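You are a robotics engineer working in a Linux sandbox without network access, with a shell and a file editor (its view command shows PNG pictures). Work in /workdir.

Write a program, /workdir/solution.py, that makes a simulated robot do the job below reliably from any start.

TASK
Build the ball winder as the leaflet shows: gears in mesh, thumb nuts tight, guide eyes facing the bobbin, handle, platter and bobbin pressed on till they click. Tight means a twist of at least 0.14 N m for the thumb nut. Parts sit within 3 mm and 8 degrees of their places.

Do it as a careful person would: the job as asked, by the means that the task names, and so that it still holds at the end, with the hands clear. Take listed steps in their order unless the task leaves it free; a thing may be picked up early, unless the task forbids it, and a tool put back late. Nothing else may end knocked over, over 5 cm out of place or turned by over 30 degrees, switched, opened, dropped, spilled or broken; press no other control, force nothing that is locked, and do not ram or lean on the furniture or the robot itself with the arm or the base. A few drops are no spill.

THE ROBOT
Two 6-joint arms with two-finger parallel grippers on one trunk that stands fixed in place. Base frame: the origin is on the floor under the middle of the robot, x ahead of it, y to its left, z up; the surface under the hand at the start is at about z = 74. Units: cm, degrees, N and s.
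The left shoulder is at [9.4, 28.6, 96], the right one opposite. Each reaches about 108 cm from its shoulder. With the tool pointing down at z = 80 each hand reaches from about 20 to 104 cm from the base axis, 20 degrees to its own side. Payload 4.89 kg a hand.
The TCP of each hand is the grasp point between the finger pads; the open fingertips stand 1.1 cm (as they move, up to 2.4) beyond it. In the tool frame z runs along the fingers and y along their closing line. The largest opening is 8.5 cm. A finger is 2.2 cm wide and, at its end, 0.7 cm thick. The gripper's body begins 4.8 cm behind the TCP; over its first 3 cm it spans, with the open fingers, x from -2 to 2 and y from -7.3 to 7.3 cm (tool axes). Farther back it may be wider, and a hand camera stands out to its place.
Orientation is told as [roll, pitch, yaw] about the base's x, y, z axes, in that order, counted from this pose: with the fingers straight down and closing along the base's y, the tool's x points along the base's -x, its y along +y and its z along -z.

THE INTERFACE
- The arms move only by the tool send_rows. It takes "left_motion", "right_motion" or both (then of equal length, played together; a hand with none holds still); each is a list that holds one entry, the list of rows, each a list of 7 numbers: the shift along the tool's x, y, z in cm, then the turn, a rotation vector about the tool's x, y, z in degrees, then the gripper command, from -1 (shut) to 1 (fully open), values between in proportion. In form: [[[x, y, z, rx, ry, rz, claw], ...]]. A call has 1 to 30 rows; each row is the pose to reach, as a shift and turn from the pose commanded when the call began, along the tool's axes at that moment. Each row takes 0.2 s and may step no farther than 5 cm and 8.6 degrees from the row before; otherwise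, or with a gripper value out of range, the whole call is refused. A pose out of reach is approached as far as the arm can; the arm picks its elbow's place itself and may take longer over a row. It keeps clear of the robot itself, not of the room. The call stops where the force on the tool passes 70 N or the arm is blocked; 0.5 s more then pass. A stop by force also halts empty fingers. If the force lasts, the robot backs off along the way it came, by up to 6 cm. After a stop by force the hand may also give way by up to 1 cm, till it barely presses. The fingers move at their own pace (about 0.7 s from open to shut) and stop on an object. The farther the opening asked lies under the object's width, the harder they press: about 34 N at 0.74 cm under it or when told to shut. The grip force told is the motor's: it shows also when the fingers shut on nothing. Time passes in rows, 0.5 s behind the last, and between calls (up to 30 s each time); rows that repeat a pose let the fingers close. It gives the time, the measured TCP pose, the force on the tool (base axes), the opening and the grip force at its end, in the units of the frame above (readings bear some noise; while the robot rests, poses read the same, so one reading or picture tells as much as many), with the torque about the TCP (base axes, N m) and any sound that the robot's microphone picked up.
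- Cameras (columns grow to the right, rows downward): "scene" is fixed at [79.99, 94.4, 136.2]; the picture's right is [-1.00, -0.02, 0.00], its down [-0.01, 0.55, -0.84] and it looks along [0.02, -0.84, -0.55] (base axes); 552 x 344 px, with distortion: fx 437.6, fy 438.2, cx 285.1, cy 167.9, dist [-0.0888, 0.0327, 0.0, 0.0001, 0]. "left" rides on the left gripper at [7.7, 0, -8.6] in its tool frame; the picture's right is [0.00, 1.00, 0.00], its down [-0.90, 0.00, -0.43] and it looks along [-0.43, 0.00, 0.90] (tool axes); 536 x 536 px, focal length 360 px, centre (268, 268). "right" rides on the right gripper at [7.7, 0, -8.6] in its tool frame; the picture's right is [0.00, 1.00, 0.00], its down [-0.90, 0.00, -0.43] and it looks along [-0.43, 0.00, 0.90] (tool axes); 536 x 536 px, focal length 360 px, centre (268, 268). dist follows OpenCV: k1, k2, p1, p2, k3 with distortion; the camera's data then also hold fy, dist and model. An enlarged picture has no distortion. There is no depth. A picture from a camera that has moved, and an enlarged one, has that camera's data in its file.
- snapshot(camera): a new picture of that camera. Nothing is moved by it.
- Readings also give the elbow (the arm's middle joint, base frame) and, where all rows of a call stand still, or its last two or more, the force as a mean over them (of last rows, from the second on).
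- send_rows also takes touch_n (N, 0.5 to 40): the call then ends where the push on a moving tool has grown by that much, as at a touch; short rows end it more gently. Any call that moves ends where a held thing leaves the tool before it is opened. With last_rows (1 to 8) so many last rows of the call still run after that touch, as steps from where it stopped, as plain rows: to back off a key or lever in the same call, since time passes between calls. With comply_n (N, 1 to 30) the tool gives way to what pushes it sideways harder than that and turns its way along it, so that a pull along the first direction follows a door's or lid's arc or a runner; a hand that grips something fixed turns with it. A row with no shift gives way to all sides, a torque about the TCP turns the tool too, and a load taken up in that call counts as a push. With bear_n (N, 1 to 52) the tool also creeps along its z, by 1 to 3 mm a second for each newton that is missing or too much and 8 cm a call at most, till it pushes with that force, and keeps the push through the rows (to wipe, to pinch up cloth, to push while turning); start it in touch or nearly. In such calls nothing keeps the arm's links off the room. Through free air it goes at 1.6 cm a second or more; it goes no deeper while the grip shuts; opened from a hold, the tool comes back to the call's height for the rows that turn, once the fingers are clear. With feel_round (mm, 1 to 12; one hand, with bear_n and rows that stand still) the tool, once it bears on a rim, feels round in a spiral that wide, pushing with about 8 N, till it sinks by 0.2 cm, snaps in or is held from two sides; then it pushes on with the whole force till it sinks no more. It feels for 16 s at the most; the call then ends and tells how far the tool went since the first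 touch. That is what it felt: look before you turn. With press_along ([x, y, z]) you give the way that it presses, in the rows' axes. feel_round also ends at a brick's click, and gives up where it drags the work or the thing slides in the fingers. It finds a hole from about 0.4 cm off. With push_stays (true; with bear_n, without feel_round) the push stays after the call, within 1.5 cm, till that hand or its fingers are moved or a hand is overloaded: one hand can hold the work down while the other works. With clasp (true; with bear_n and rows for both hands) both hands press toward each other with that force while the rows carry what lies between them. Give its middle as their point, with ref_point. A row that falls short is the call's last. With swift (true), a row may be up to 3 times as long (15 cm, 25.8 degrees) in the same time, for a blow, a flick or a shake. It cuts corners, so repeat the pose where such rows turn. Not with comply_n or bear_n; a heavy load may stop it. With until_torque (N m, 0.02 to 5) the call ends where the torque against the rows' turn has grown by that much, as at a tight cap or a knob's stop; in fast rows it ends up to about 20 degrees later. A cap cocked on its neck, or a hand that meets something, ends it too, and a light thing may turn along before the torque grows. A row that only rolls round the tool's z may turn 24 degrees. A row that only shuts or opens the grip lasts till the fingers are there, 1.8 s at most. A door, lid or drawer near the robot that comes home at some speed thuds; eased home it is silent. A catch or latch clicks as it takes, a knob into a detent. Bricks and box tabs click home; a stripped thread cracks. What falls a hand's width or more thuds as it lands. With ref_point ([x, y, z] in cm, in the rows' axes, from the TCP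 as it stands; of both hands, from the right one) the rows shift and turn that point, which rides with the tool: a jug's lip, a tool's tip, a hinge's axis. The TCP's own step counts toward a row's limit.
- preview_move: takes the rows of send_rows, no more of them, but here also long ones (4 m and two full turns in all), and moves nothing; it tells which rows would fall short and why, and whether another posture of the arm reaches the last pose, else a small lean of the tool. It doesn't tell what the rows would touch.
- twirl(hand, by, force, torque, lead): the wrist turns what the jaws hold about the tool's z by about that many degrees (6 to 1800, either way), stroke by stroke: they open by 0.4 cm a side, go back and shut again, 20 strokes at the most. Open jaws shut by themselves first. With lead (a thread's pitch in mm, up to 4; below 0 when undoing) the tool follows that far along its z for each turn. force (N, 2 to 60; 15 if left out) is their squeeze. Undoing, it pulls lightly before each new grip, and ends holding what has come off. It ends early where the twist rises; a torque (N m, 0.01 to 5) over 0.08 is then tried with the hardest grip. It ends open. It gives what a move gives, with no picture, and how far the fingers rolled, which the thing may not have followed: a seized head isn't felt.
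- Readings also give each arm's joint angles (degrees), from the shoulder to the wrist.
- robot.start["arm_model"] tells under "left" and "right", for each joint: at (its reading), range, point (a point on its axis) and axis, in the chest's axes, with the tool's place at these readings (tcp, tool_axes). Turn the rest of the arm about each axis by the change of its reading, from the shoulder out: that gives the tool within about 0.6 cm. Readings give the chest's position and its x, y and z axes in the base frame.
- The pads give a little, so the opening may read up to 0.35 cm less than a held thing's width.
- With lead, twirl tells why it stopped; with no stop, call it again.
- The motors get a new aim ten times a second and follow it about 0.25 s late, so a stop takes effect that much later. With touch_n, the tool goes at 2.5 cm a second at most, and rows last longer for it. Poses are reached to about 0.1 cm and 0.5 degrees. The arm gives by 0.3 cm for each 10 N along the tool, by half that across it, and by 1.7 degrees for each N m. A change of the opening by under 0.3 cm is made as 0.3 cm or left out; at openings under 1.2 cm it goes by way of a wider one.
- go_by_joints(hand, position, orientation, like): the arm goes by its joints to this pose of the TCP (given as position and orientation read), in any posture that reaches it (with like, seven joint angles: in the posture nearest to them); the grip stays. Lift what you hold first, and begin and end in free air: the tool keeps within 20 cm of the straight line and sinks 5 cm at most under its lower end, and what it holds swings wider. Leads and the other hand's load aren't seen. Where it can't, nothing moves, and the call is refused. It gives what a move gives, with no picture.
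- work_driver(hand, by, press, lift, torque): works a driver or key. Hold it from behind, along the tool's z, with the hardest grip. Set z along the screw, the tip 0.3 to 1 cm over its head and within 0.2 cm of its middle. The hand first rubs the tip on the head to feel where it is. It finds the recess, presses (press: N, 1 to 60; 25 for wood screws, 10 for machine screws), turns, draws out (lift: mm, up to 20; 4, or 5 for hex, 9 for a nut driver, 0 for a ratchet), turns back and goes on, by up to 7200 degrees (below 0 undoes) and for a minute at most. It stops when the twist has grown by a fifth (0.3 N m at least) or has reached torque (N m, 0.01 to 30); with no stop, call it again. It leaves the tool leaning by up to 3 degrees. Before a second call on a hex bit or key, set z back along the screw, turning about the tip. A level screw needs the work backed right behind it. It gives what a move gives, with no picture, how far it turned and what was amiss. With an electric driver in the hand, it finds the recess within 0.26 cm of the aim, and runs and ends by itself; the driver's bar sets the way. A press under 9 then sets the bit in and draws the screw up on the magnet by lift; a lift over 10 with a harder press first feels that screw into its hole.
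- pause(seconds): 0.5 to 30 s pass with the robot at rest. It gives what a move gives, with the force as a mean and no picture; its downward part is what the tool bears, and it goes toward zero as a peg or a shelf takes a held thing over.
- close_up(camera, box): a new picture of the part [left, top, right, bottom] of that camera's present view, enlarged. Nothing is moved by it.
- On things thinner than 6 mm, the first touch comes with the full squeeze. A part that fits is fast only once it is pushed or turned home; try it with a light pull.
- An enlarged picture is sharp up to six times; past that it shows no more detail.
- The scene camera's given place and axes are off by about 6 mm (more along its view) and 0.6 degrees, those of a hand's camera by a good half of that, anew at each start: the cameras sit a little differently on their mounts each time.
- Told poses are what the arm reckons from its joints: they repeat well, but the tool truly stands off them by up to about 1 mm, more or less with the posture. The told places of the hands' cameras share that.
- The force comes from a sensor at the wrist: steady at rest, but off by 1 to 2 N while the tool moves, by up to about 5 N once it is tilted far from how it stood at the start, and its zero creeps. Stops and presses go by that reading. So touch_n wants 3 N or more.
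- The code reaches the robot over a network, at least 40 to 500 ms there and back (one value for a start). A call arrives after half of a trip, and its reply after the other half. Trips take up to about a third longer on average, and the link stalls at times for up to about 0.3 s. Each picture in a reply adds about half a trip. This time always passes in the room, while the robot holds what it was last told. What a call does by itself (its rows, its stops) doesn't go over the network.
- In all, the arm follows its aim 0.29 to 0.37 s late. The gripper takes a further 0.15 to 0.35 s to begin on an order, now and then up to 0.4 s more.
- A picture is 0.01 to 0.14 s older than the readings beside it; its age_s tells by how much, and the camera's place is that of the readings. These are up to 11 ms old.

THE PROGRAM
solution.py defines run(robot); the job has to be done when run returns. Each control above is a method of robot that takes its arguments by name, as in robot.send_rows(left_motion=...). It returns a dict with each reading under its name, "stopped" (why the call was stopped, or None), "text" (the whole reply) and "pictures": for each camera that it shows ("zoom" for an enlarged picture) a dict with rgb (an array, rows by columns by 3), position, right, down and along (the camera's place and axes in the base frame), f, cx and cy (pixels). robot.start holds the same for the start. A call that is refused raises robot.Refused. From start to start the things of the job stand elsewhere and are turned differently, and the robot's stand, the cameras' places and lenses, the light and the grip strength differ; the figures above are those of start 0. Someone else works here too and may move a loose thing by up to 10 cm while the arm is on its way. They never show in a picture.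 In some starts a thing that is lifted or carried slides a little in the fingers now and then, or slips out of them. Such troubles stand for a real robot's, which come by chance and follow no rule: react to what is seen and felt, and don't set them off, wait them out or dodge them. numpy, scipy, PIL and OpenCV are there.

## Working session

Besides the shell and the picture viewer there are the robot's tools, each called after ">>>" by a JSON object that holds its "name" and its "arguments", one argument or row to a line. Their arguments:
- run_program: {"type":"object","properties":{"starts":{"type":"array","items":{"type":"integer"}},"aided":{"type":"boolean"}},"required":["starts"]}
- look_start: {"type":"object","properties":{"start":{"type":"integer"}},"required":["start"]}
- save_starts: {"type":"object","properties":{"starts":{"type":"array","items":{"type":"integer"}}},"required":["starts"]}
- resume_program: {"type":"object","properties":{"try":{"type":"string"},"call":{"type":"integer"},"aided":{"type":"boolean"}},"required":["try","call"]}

Start 0 reads:
t: 0.0
left_position: [60.32, 41.9, 107.83]
left_orientation: [0.0, 0.0, 0.0]
left_wrist_force: [0.0, 0.0, 0.0]
left_wrist_torque: [0.0, 0.0, 0.0]
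left_gripper_width: 8.51
left_grasp_force: 0.1
left_joint angles: [-14.2, 5.3, 0.0, 93.9, 99.2, 90.0, -14.2]
left_elbow: [9.98, 42.3, 138.31]
right_position: [55.32, -9.38, 106.22]
right_orientation: [0.0, -0.1, 0.0]
right_wrist_force: [0.0, 0.0, 0.0]
right_wrist_torque: [0.0, 0.0, 0.0]
right_gripper_width: 8.51
right_grasp_force: 0.0
right_joint angles: [20.4, 12.3, 0.0, 88.2, 100.6, 90.0, 20.4]
right_elbow: [14.22, -38.2, 137.49]
chest position: [0.01, 0.02, 95.99]
chest axes: [[1.0, -0.0002, 0.0], [0.0002, 1.0, 0.0], [0.0, 0.0, 1.0]]
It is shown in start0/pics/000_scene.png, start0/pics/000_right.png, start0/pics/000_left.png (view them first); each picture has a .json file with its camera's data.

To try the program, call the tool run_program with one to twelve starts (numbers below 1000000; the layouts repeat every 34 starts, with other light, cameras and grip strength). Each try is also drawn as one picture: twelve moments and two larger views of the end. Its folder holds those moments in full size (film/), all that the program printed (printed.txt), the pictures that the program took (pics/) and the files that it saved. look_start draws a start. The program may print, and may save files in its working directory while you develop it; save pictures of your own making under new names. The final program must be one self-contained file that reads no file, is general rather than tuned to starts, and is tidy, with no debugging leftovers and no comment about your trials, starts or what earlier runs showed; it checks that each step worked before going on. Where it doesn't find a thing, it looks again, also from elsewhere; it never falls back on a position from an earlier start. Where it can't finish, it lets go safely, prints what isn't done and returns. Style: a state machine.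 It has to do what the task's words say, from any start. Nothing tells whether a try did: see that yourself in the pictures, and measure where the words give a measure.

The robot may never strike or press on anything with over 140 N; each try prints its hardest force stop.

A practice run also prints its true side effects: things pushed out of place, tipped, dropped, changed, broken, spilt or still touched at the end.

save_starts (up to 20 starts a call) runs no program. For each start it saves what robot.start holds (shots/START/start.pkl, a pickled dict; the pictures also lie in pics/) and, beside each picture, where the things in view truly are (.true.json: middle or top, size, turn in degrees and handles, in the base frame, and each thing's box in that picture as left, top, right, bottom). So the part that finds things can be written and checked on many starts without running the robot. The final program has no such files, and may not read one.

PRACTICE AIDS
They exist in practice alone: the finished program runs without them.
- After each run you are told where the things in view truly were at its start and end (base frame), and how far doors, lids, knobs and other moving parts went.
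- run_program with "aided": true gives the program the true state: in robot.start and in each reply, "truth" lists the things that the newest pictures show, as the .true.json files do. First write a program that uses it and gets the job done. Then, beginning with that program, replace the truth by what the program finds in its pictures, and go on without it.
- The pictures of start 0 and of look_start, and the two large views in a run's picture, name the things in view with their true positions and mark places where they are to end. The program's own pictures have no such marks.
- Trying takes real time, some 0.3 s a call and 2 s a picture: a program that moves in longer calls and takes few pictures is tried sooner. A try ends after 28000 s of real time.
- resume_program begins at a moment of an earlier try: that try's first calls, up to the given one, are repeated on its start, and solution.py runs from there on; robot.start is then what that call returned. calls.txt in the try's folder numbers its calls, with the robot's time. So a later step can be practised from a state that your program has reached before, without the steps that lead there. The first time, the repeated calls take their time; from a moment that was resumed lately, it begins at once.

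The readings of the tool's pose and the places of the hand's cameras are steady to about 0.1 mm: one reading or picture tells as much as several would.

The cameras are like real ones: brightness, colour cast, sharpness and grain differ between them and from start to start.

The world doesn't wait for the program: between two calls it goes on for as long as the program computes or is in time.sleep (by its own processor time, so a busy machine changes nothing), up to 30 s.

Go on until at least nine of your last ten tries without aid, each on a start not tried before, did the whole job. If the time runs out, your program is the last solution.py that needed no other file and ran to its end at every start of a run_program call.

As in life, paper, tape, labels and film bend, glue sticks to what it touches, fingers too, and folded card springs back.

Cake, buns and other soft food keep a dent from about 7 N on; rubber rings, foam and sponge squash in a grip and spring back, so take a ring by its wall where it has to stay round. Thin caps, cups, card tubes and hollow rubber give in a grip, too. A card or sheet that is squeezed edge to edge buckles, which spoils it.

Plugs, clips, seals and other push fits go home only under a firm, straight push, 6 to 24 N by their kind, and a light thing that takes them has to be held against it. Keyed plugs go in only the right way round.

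```bash
cd /workdir; ls -laR . | head -50; for f in start0/pics/*.json; do echo $f; cat $f; echo; done; nproc; free -g; python3 -V
```

```text
.:
total 16
drwxr-xr-x  4 agent agent 4096 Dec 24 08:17 .
drwxr-xr-x 22 root  root  4096 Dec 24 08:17 ..
drwxr-xr-x  2 agent agent 4096 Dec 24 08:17 pics
drwxr-xr-x  3 agent agent 4096 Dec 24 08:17 start0

./pics:
total 8
drwxr-xr-x 2 agent agent 4096 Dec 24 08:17 .
drwxr-xr-x 4 agent agent 4096 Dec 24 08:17 ..

./start0:
total 12
drwxr-xr-x 3 agent agent 4096 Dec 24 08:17 .
drwxr-xr-x 4 agent agent 4096 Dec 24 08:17 ..
drwxr-xr-x 2 agent agent 4096 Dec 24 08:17 pics

./start0/pics:
total 1060
drwxr-xr-x 2 agent agent   4096 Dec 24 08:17 .
drwxr-xr-x 3 agent agent   4096 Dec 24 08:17 ..
-rw-r--r-- 1 agent agent    194 Jan  1  1970 000_left.json
-rw-r--r-- 1 agent agent 411276 Jan  1  1970 000_left.png
-rw-r--r-- 1 agent agent    192 Jan  1  1970 000_right.json
-rw-r--r-- 1 agent agent 367859 Jan  1  1970 000_right.png
-rw-r--r-- 1 agent agent    270 Jan  1  1970 000_scene.json
-rw-r--r-- 1 agent agent 280474 Jan  1  1970 000_scene.png
start0/pics/000_left.json
{"position": [52.62, 41.92, 116.48], "right": [-0.0004, 1.0, -0.0001], "down": [0.9024, 0.0005, 0.4309], "along": [0.4309, 0.0001, -0.9024], "f": 360.5, "cx": 268.0, "cy": 268.0, "age_s": 0.048}
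start0/pics/000_right.json
{"position": [47.64, -9.39, 114.85], "right": [-0.0014, 1.0, -0.0001], "down": [0.9018, 0.0013, 0.432], "along": [0.432, 0.0006, -0.9018], "f": 360.5, "cx": 268.0, "cy": 268.0, "age_s": 0.039}
start0/pics/000_scene.json
{"position": [79.99, 94.4, 136.2], "right": [-0.9998, -0.0199, 0.0], "down": [-0.0109, 0.5464, -0.8374], "along": [0.0167, -0.8373, -0.5465], "f": 437.6, "cx": 285.1, "cy": 167.9, "fy": 438.2, "dist": [-0.0888, 0.0327, 0.0, 0.0001, 0], "model": "radial", "age_s": 0.074}
2
               total        used        free      shared  buff/cache   available
Mem:               3           0           3           0           0           3
Swap:              0           0           0
Python 3.13.15
```

View /workdir/start0/pics/000_scene.png

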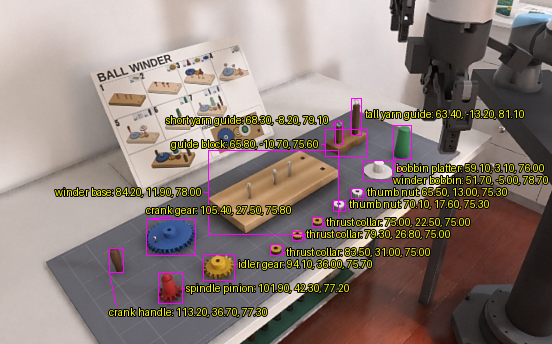

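View /workdir/start0/pics/000_right.png

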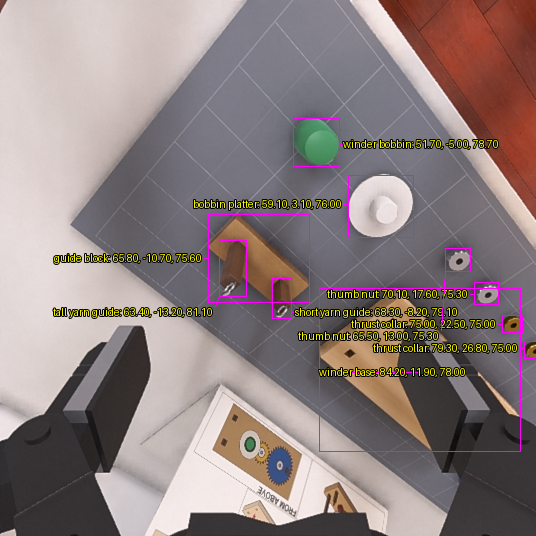

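View /workdir/start0/pics/000_left.png

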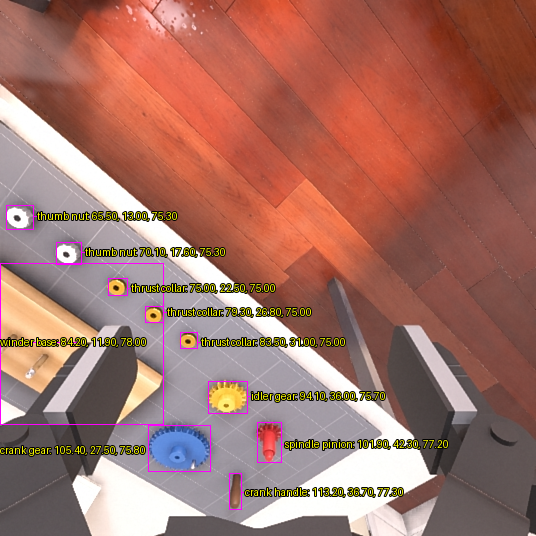

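>>> {"name": "save_starts", "arguments": {
  "starts": [0,1,2,3,4,5,6,7,8,9,10,11,12,13,14,15,16,17,18,19]
}}

```text
shots/0: start.pkl, pics/000_scene.true.json, pics/000_right.true.json, pics/000_left.true.json
shots/1: start.pkl, pics/000_scene.true.json, pics/000_right.true.json, pics/000_left.true.json
shots/2: start.pkl, pics/000_scene.true.json, pics/000_right.true.json, pics/000_left.true.json
shots/3: start.pkl, pics/000_scene.true.json, pics/000_right.true.json, pics/000_left.true.json
shots/4: start.pkl, pics/000_scene.true.json, pics/000_right.true.json, pics/000_left.true.json
shots/5: start.pkl, pics/000_scene.true.json, pics/000_right.true.json, pics/000_left.true.json
shots/6: start.pkl, pics/000_scene.true.json, pics/000_right.true.json, pics/000_left.true.json
shots/7: start.pkl, pics/000_scene.true.json, pics/000_right.true.json, pics/000_left.true.json
shots/8: start.pkl, pics/000_scene.true.json, pics/000_right.true.json, pics/000_left.true.json
shots/9: start.pkl, pics/000_scene.true.json, pics/000_right.true.json, pics/000_left.true.json
shots/10: start.pkl, pics/000_scene.true.json, pics/000_right.true.json, pics/000_left.true.json
shots/11: start.pkl, pics/000_scene.true.json, pics/000_right.true.json, pics/000_left.true.json
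shots/12: start.pkl, pics/000_scene.true.json, pics/000_right.true.json, pics/000_left.true.json
shots/13: start.pkl, pics/000_scene.true.json, pics/000_right.true.json, pics/000_left.true.json
shots/14: start.pkl, pics/000_scene.true.json, pics/000_right.true.json, pics/000_left.true.json
shots/15: start.pkl, pics/000_scene.true.json, pics/000_right.true.json, pics/000_left.true.json
shots/16: start.pkl, pics/000_scene.true.json, pics/000_right.true.json, pics/000_left.true.json
shots/17: start.pkl, pics/000_scene.true.json, pics/000_right.true.json, pics/000_left.true.json
shots/18: start.pkl, pics/000_scene.true.json, pics/000_right.true.json, pics/000_left.true.json
shots/19: start.pkl, pics/000_scene.true.json, pics/000_right.true.json, pics/000_left.true.json
```

>>> {"name": "look_start", "arguments": {
  "start": 1
}}

```text
t: 0.0
left_position: [53.18, 41.78, 104.5]
left_orientation: [0.0, 0.0, 0.0]
left_wrist_force: [0.0, 0.0, 0.0]
left_wrist_torque: [0.0, 0.0, 0.0]
left_gripper_width: 8.5
left_grasp_force: 0.0
left_joint angles: [-16.2, -3.7, 0.0, 108.1, 104.4, 90.0, -16.2]
left_elbow: [3.59, 40.6, 138.4]
right_position: [55.83, -5.07, 108.91]
right_orientation: [0.1, 0.0, 0.0]
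right_wrist_force: [0.0, 0.0, 0.0]
right_wrist_torque: [0.0, 0.0, 0.0]
right_gripper_width: 8.5
right_grasp_force: 0.1
right_joint angles: [24.0, 15.7, 0.0, 79.8, 95.5, 89.9, 24.0]
right_elbow: [16.2, -36.7, 136.89]
chest position: [0.01, -0.01, 96.01]
chest axes: [[1.0, -0.0002, 0.0], [0.0002, 1.0, 0.0], [0.0, 0.0, 1.0]]
pictures: runs/002_start1/pics/000_scene.png, runs/002_start1/pics/000_right.png, runs/002_start1/pics/000_left.png
```

>>> {"name": "save_starts", "arguments": {
  "starts": [20,21,22,23,24,25,26,27,28,29,30,31,32,33]
}}

```text
shots/20: start.pkl, pics/000_scene.true.json, pics/000_right.true.json, pics/000_left.true.json
shots/21: start.pkl, pics/000_scene.true.json, pics/000_right.true.json, pics/000_left.true.json
shots/22: start.pkl, pics/000_scene.true.json, pics/000_right.true.json, pics/000_left.true.json
shots/23: start.pkl, pics/000_scene.true.json, pics/000_right.true.json, pics/000_left.true.json
shots/24: start.pkl, pics/000_scene.true.json, pics/000_right.true.json, pics/000_left.true.json
shots/25: start.pkl, pics/000_scene.true.json, pics/000_right.true.json, pics/000_left.true.json
shots/26: start.pkl, pics/000_scene.true.json, pics/000_right.true.json, pics/000_left.true.json
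shots/27: start.pkl, pics/000_scene.true.json, pics/000_right.true.json, pics/000_left.true.json
shots/28: start.pkl, pics/000_scene.true.json, pics/000_right.true.json, pics/000_left.true.json
shots/29: start.pkl, pics/000_scene.true.json, pics/000_right.true.json, pics/000_left.true.json
shots/30: start.pkl, pics/000_scene.true.json, pics/000_right.true.json, pics/000_left.true.json
shots/31: start.pkl, pics/000_scene.true.json, pics/000_right.true.json, pics/000_left.true.json
shots/32: start.pkl, pics/000_scene.true.json, pics/000_right.true.json, pics/000_left.true.json
shots/33: start.pkl, pics/000_scene.true.json, pics/000_right.true.json, pics/000_left.true.json
```

```bash
cd /workdir; ls -R shots/0 runs; cat shots/0/pics/000_scene.true.json; python3 -c "
import pickle
d=pickle.load(open('shots/0/start.pkl','rb'))
for k,v in d.items():
    if k=='pictures':
        for c,p in v.items(): print(c,{a:(b if a!='rgb' else b.shape) for a,b in p.items()})
    else: print(k,v)
"; pip list 2>/dev/null
```

```text
runs:
002_start1

runs/002_start1:
pics

runs/002_start1/pics:
000_left.json
000_left.png
000_right.json
000_right.png
000_scene.json
000_scene.png

shots/0:
pics
start.pkl

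shots/0/pics:
000_left.json
000_left.png
000_left.true.json
000_right.json
000_right.png
000_right.true.json
000_scene.json
000_scene.png
000_scene.true.json
{"time_s": 0.0, "things": [{"name": "winder base", "centre": [84.2, 11.9, 78.0], "size": [29.0, 13.0, 6.8], "yaw": -135.0, "tilt": 0, "foot_top_z": [74.6, 81.4], "box": [208, 150, 338, 234]}, {"name": "thrust collar", "centre": [83.5, 31.0, 75.0], "size": [2.1, 2.1, 0.8], "yaw": -135.0, "tilt": 0, "foot_top_z": [74.6, 75.4], "box": [270, 244, 282, 255]}, {"name": "thrust collar", "centre": [79.3, 26.8, 75.0], "size": [2.1, 2.1, 0.8], "yaw": -135.0, "tilt": 0, "foot_top_z": [74.6, 75.4], "box": [292, 231, 302, 240]}, {"name": "thrust collar", "centre": [75.0, 22.5, 75.0], "size": [2.1, 2.1, 0.8], "yaw": -135.0, "tilt": 0, "foot_top_z": [74.6, 75.4], "box": [312, 217, 322, 226]}, {"name": "crank gear", "centre": [105.4, 27.5, 75.8], "size": [10.1, 10.1, 2.4], "yaw": -135.0, "tilt": 0, "foot_top_z": [74.6, 77.0], "box": [146, 219, 195, 255]}, {"name": "idler gear", "centre": [94.1, 36.0, 75.7], "size": [5.9, 5.8, 2.2], "yaw": -135.0, "tilt": 0, "foot_top_z": [74.6, 76.8], "box": [203, 254, 234, 280]}, {"name": "spindle pinion", "centre": [101.9, 42.3, 77.2], "size": [4.1, 4.1, 5.2], "yaw": -135.0, "tilt": 0, "foot_top_z": [74.6, 79.8], "box": [158, 272, 182, 303]}, {"name": "short yarn guide", "centre": [68.3, -8.2, 79.1], "size": [1.5, 1.7, 8.2], "yaw": -135.0, "tilt": 0, "foot_top_z": [75.0, 83.2], "box": [335, 121, 342, 144]}, {"name": "tall yarn guide", "centre": [63.4, -13.2, 81.1], "size": [1.5, 1.7, 12.2], "yaw": -135.0, "tilt": 0, "foot_top_z": [75.0, 87.2], "box": [351, 98, 361, 135]}, {"name": "thumb nut", "centre": [70.1, 17.6, 75.3], "size": [2.6, 2.6, 1.4], "yaw": -135.0, "tilt": 0, "foot_top_z": [74.6, 76.0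], "box": [333, 200, 345, 211]}, {"name": "thumb nut", "centre": [65.5, 13.0, 75.3], "size": [2.6, 2.6, 1.4], "yaw": -135.0, "tilt": 0, "foot_top_z": [74.6, 76.0], "box": [351, 188, 363, 198]}, {"name": "crank handle", "centre": [113.2, 36.7, 77.3], "size": [1.8, 1.8, 5.4], "yaw": -135.0, "tilt": 0, "foot_top_z": [74.6, 80.0], "box": [109, 248, 123, 272]}, {"name": "bobbin platter", "centre": [59.1, 3.1, 76.0], "size": [7.2, 7.2, 2.9], "yaw": -135.0, "tilt": 0, "foot_top_z": [74.6, 77.5], "box": [363, 160, 392, 180]}, {"name": "winder bobbin", "centre": [51.7, -5.0, 78.7], "size": [3.9, 3.9, 8.2], "yaw": -135.0, "tilt": 0, "foot_top_z": [74.6, 82.8], "box": [393, 125, 411, 159]}, {"name": "guide block", "centre": [65.8, -10.7, 75.6], "size": [12.0, 4.8, 2.0], "yaw": -135.0, "tilt": 0, "foot_top_z": [74.6, 76.6], "box": [325, 129, 367, 156]}]}stopped None
text t: 0.0
left_position: [60.32, 41.9, 107.83]
left_orientation: [0.0, 0.0, 0.0]
left_wrist_force: [0.0, 0.0, 0.0]
left_wrist_torque: [0.0, 0.0, 0.0]
left_gripper_width: 8.51
left_grasp_force: 0.1
left_joint angles: [-14.2, 5.3, 0.0, 93.9, 99.2, 90.0, -14.2]
left_elbow: [9.98, 42.3, 138.31]
right_position: [55.32, -9.38, 106.22]
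right_orientation: [0.0, -0.1, 0.0]
right_wrist_force: [0.0, 0.0, 0.0]
right_wrist_torque: [0.0, 0.0, 0.0]
right_gripper_width: 8.51
right_grasp_force: 0.0
right_joint angles: [20.4, 12.3, 0.0, 88.2, 100.6, 90.0, 20.4]
right_elbow: [14.22, -38.2, 137.49]
chest position: [0.01, 0.02, 95.99]
chest axes: [[1.0, -0.0002, 0.0], [0.0002, 1.0, 0.0], [0.0, 0.0, 1.0]]
t 0.0
left_position [60.32, 41.9, 107.83]
left_orientation [0.0, 0.0, 0.0]
left_wrist_force [0.0, 0.0, 0.0]
left_wrist_torque [0.0, 0.0, 0.0]
left_gripper_width 8.51
left_grasp_force 0.1
left_joint angles [-14.2, 5.3, 0.0, 93.9, 99.2, 90.0, -14.2]
left_elbow [9.98, 42.3, 138.31]
right_position [55.32, -9.38, 106.22]
right_orientation [0.0, -0.1, 0.0]
right_wrist_force [0.0, 0.0, 0.0]
right_wrist_torque [0.0, 0.0, 0.0]
right_gripper_width 8.51
right_grasp_force 0.0
right_joint angles [20.4, 12.3, 0.0, 88.2, 100.6, 90.0, 20.4]
right_elbow [14.22, -38.2, 137.49]
chest position [0.01, 0.02, 95.99]
chest axes [[1.0, -0.0002, 0.0], [0.0002, 1.0, 0.0], [0.0, 0.0, 1.0]]
scene {'position': array([ 79.99,  94.4 , 136.2 ]), 'right': array([-0.9998, -0.0199,  0.    ]), 'down': array([-0.0109,  0.5464, -0.8374]), 'along': array([ 0.0167, -0.8373, -0.5465]), 'f': 437.6, 'cx': 285.1, 'cy': 167.9, 'fy': 438.2, 'dist': array([-0.0888,  0.0327,  0.    ,  0.0001,  0.    ]), 'model': 'radial', 'age_s': 0.074, 'rgb': (344, 552, 3)}
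right {'position': array([ 47.64,  -9.39, 114.85]), 'right': array([-1.4e-03,  1.0e+00, -1.0e-04]), 'down': array([0.9018, 0.0013, 0.432 ]), 'along': array([ 4.320e-01,  6.000e-04, -9.018e-01]), 'f': 360.5, 'cx': 268.0, 'cy': 268.0, 'age_s': 0.039, 'rgb': (536, 536, 3)}
left {'position': array([ 52.62,  41.92, 116.48]), 'right': array([-4.e-04,  1.e+00, -1.e-04]), 'down': array([9.024e-01, 5.000e-04, 4.309e-01]), 'along': array([ 4.309e-01,  1.000e-04, -9.024e-01]), 'f': 360.5, 'cx': 268.0, 'cy': 268.0, 'age_s': 0.048, 'rgb': (536, 536, 3)}
arm_model {'left': {'at': [-14.23, 5.3, 0.0, 93.93, 99.25, 89.98, -14.23], 'range': [[-170.0, 170.0], [-95.0, 112.0], [0.0, 0.0], [2.0, 164.0], [-66.0, 273.0], [-170.0, 170.0], [-175.0, 175.0]], 'point': [[6.0, 42.0, 0.0], [9.39, 28.62, 0.0], [9.39, 28.62, 0.0], [9.98, 42.29, 42.32], [47.48, 51.8, 36.03], [50.61, 39.49, 36.03], [60.3, 41.94, 26.03]], 'axis': [[0.0, 0.0, -1.0], [-0.2458, 0.9693, 0.0], [0.0, 0.0, 0.0], [-0.2458, 0.9693, 0.0], [0.2458, -0.9693, 0.0], [0.9693, 0.2458, 0.0002], [-0.0003, 0.0003, 1.0]], 'slides': [False, False, False, False, False, False, False], 'tcp': [60.31, 41.94, 11.83], 'tool_axes': [[-1.0, 0.0, -0.0003], [0.0, 1.0, -0.0003], [0.0003, -0.0003, -1.0]]}, 'right': {'at': [20.42, 12.28, 0.0, 88.2, 100.58, 90.03, 20.39], 'range': [[-170.0, 170.0], [-95.0, 112.0], [0.0, 0.0], [2.0, 164.0], [-66.0, 273.0], [-170.0, 170.0], [-175.0, 175.0]], 'point': [[6.0, -42.0, 0.0], [1.18, -29.07, 0.0], [1.18, -29.07, 0.0], [14.23, -38.19, 41.53], [50.35, -24.74, 34.39], [45.92, -12.84, 34.39], [55.31, -9.35, 24.41]], 'axis': [[0.0, 0.0, 1.0], [-0.3489, 0.9371, 0.0], [0.0, 0.0, 0.0], [-0.3489, 0.9371, 0.0], [0.3489, -0.9371, 0.0], [-0.9371, -0.3489, -0.0016], [0.0017, 0.0, -1.0]], 'slides': [False, False, False, False, False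, False, False], 'tcp': [55.33, -9.35, 10.21], 'tool_axes': [[-1.0, -0.0006, -0.0017], [-0.0006, 1.0, 0.0], [0.0017, 0.0, -1.0]]}}
```

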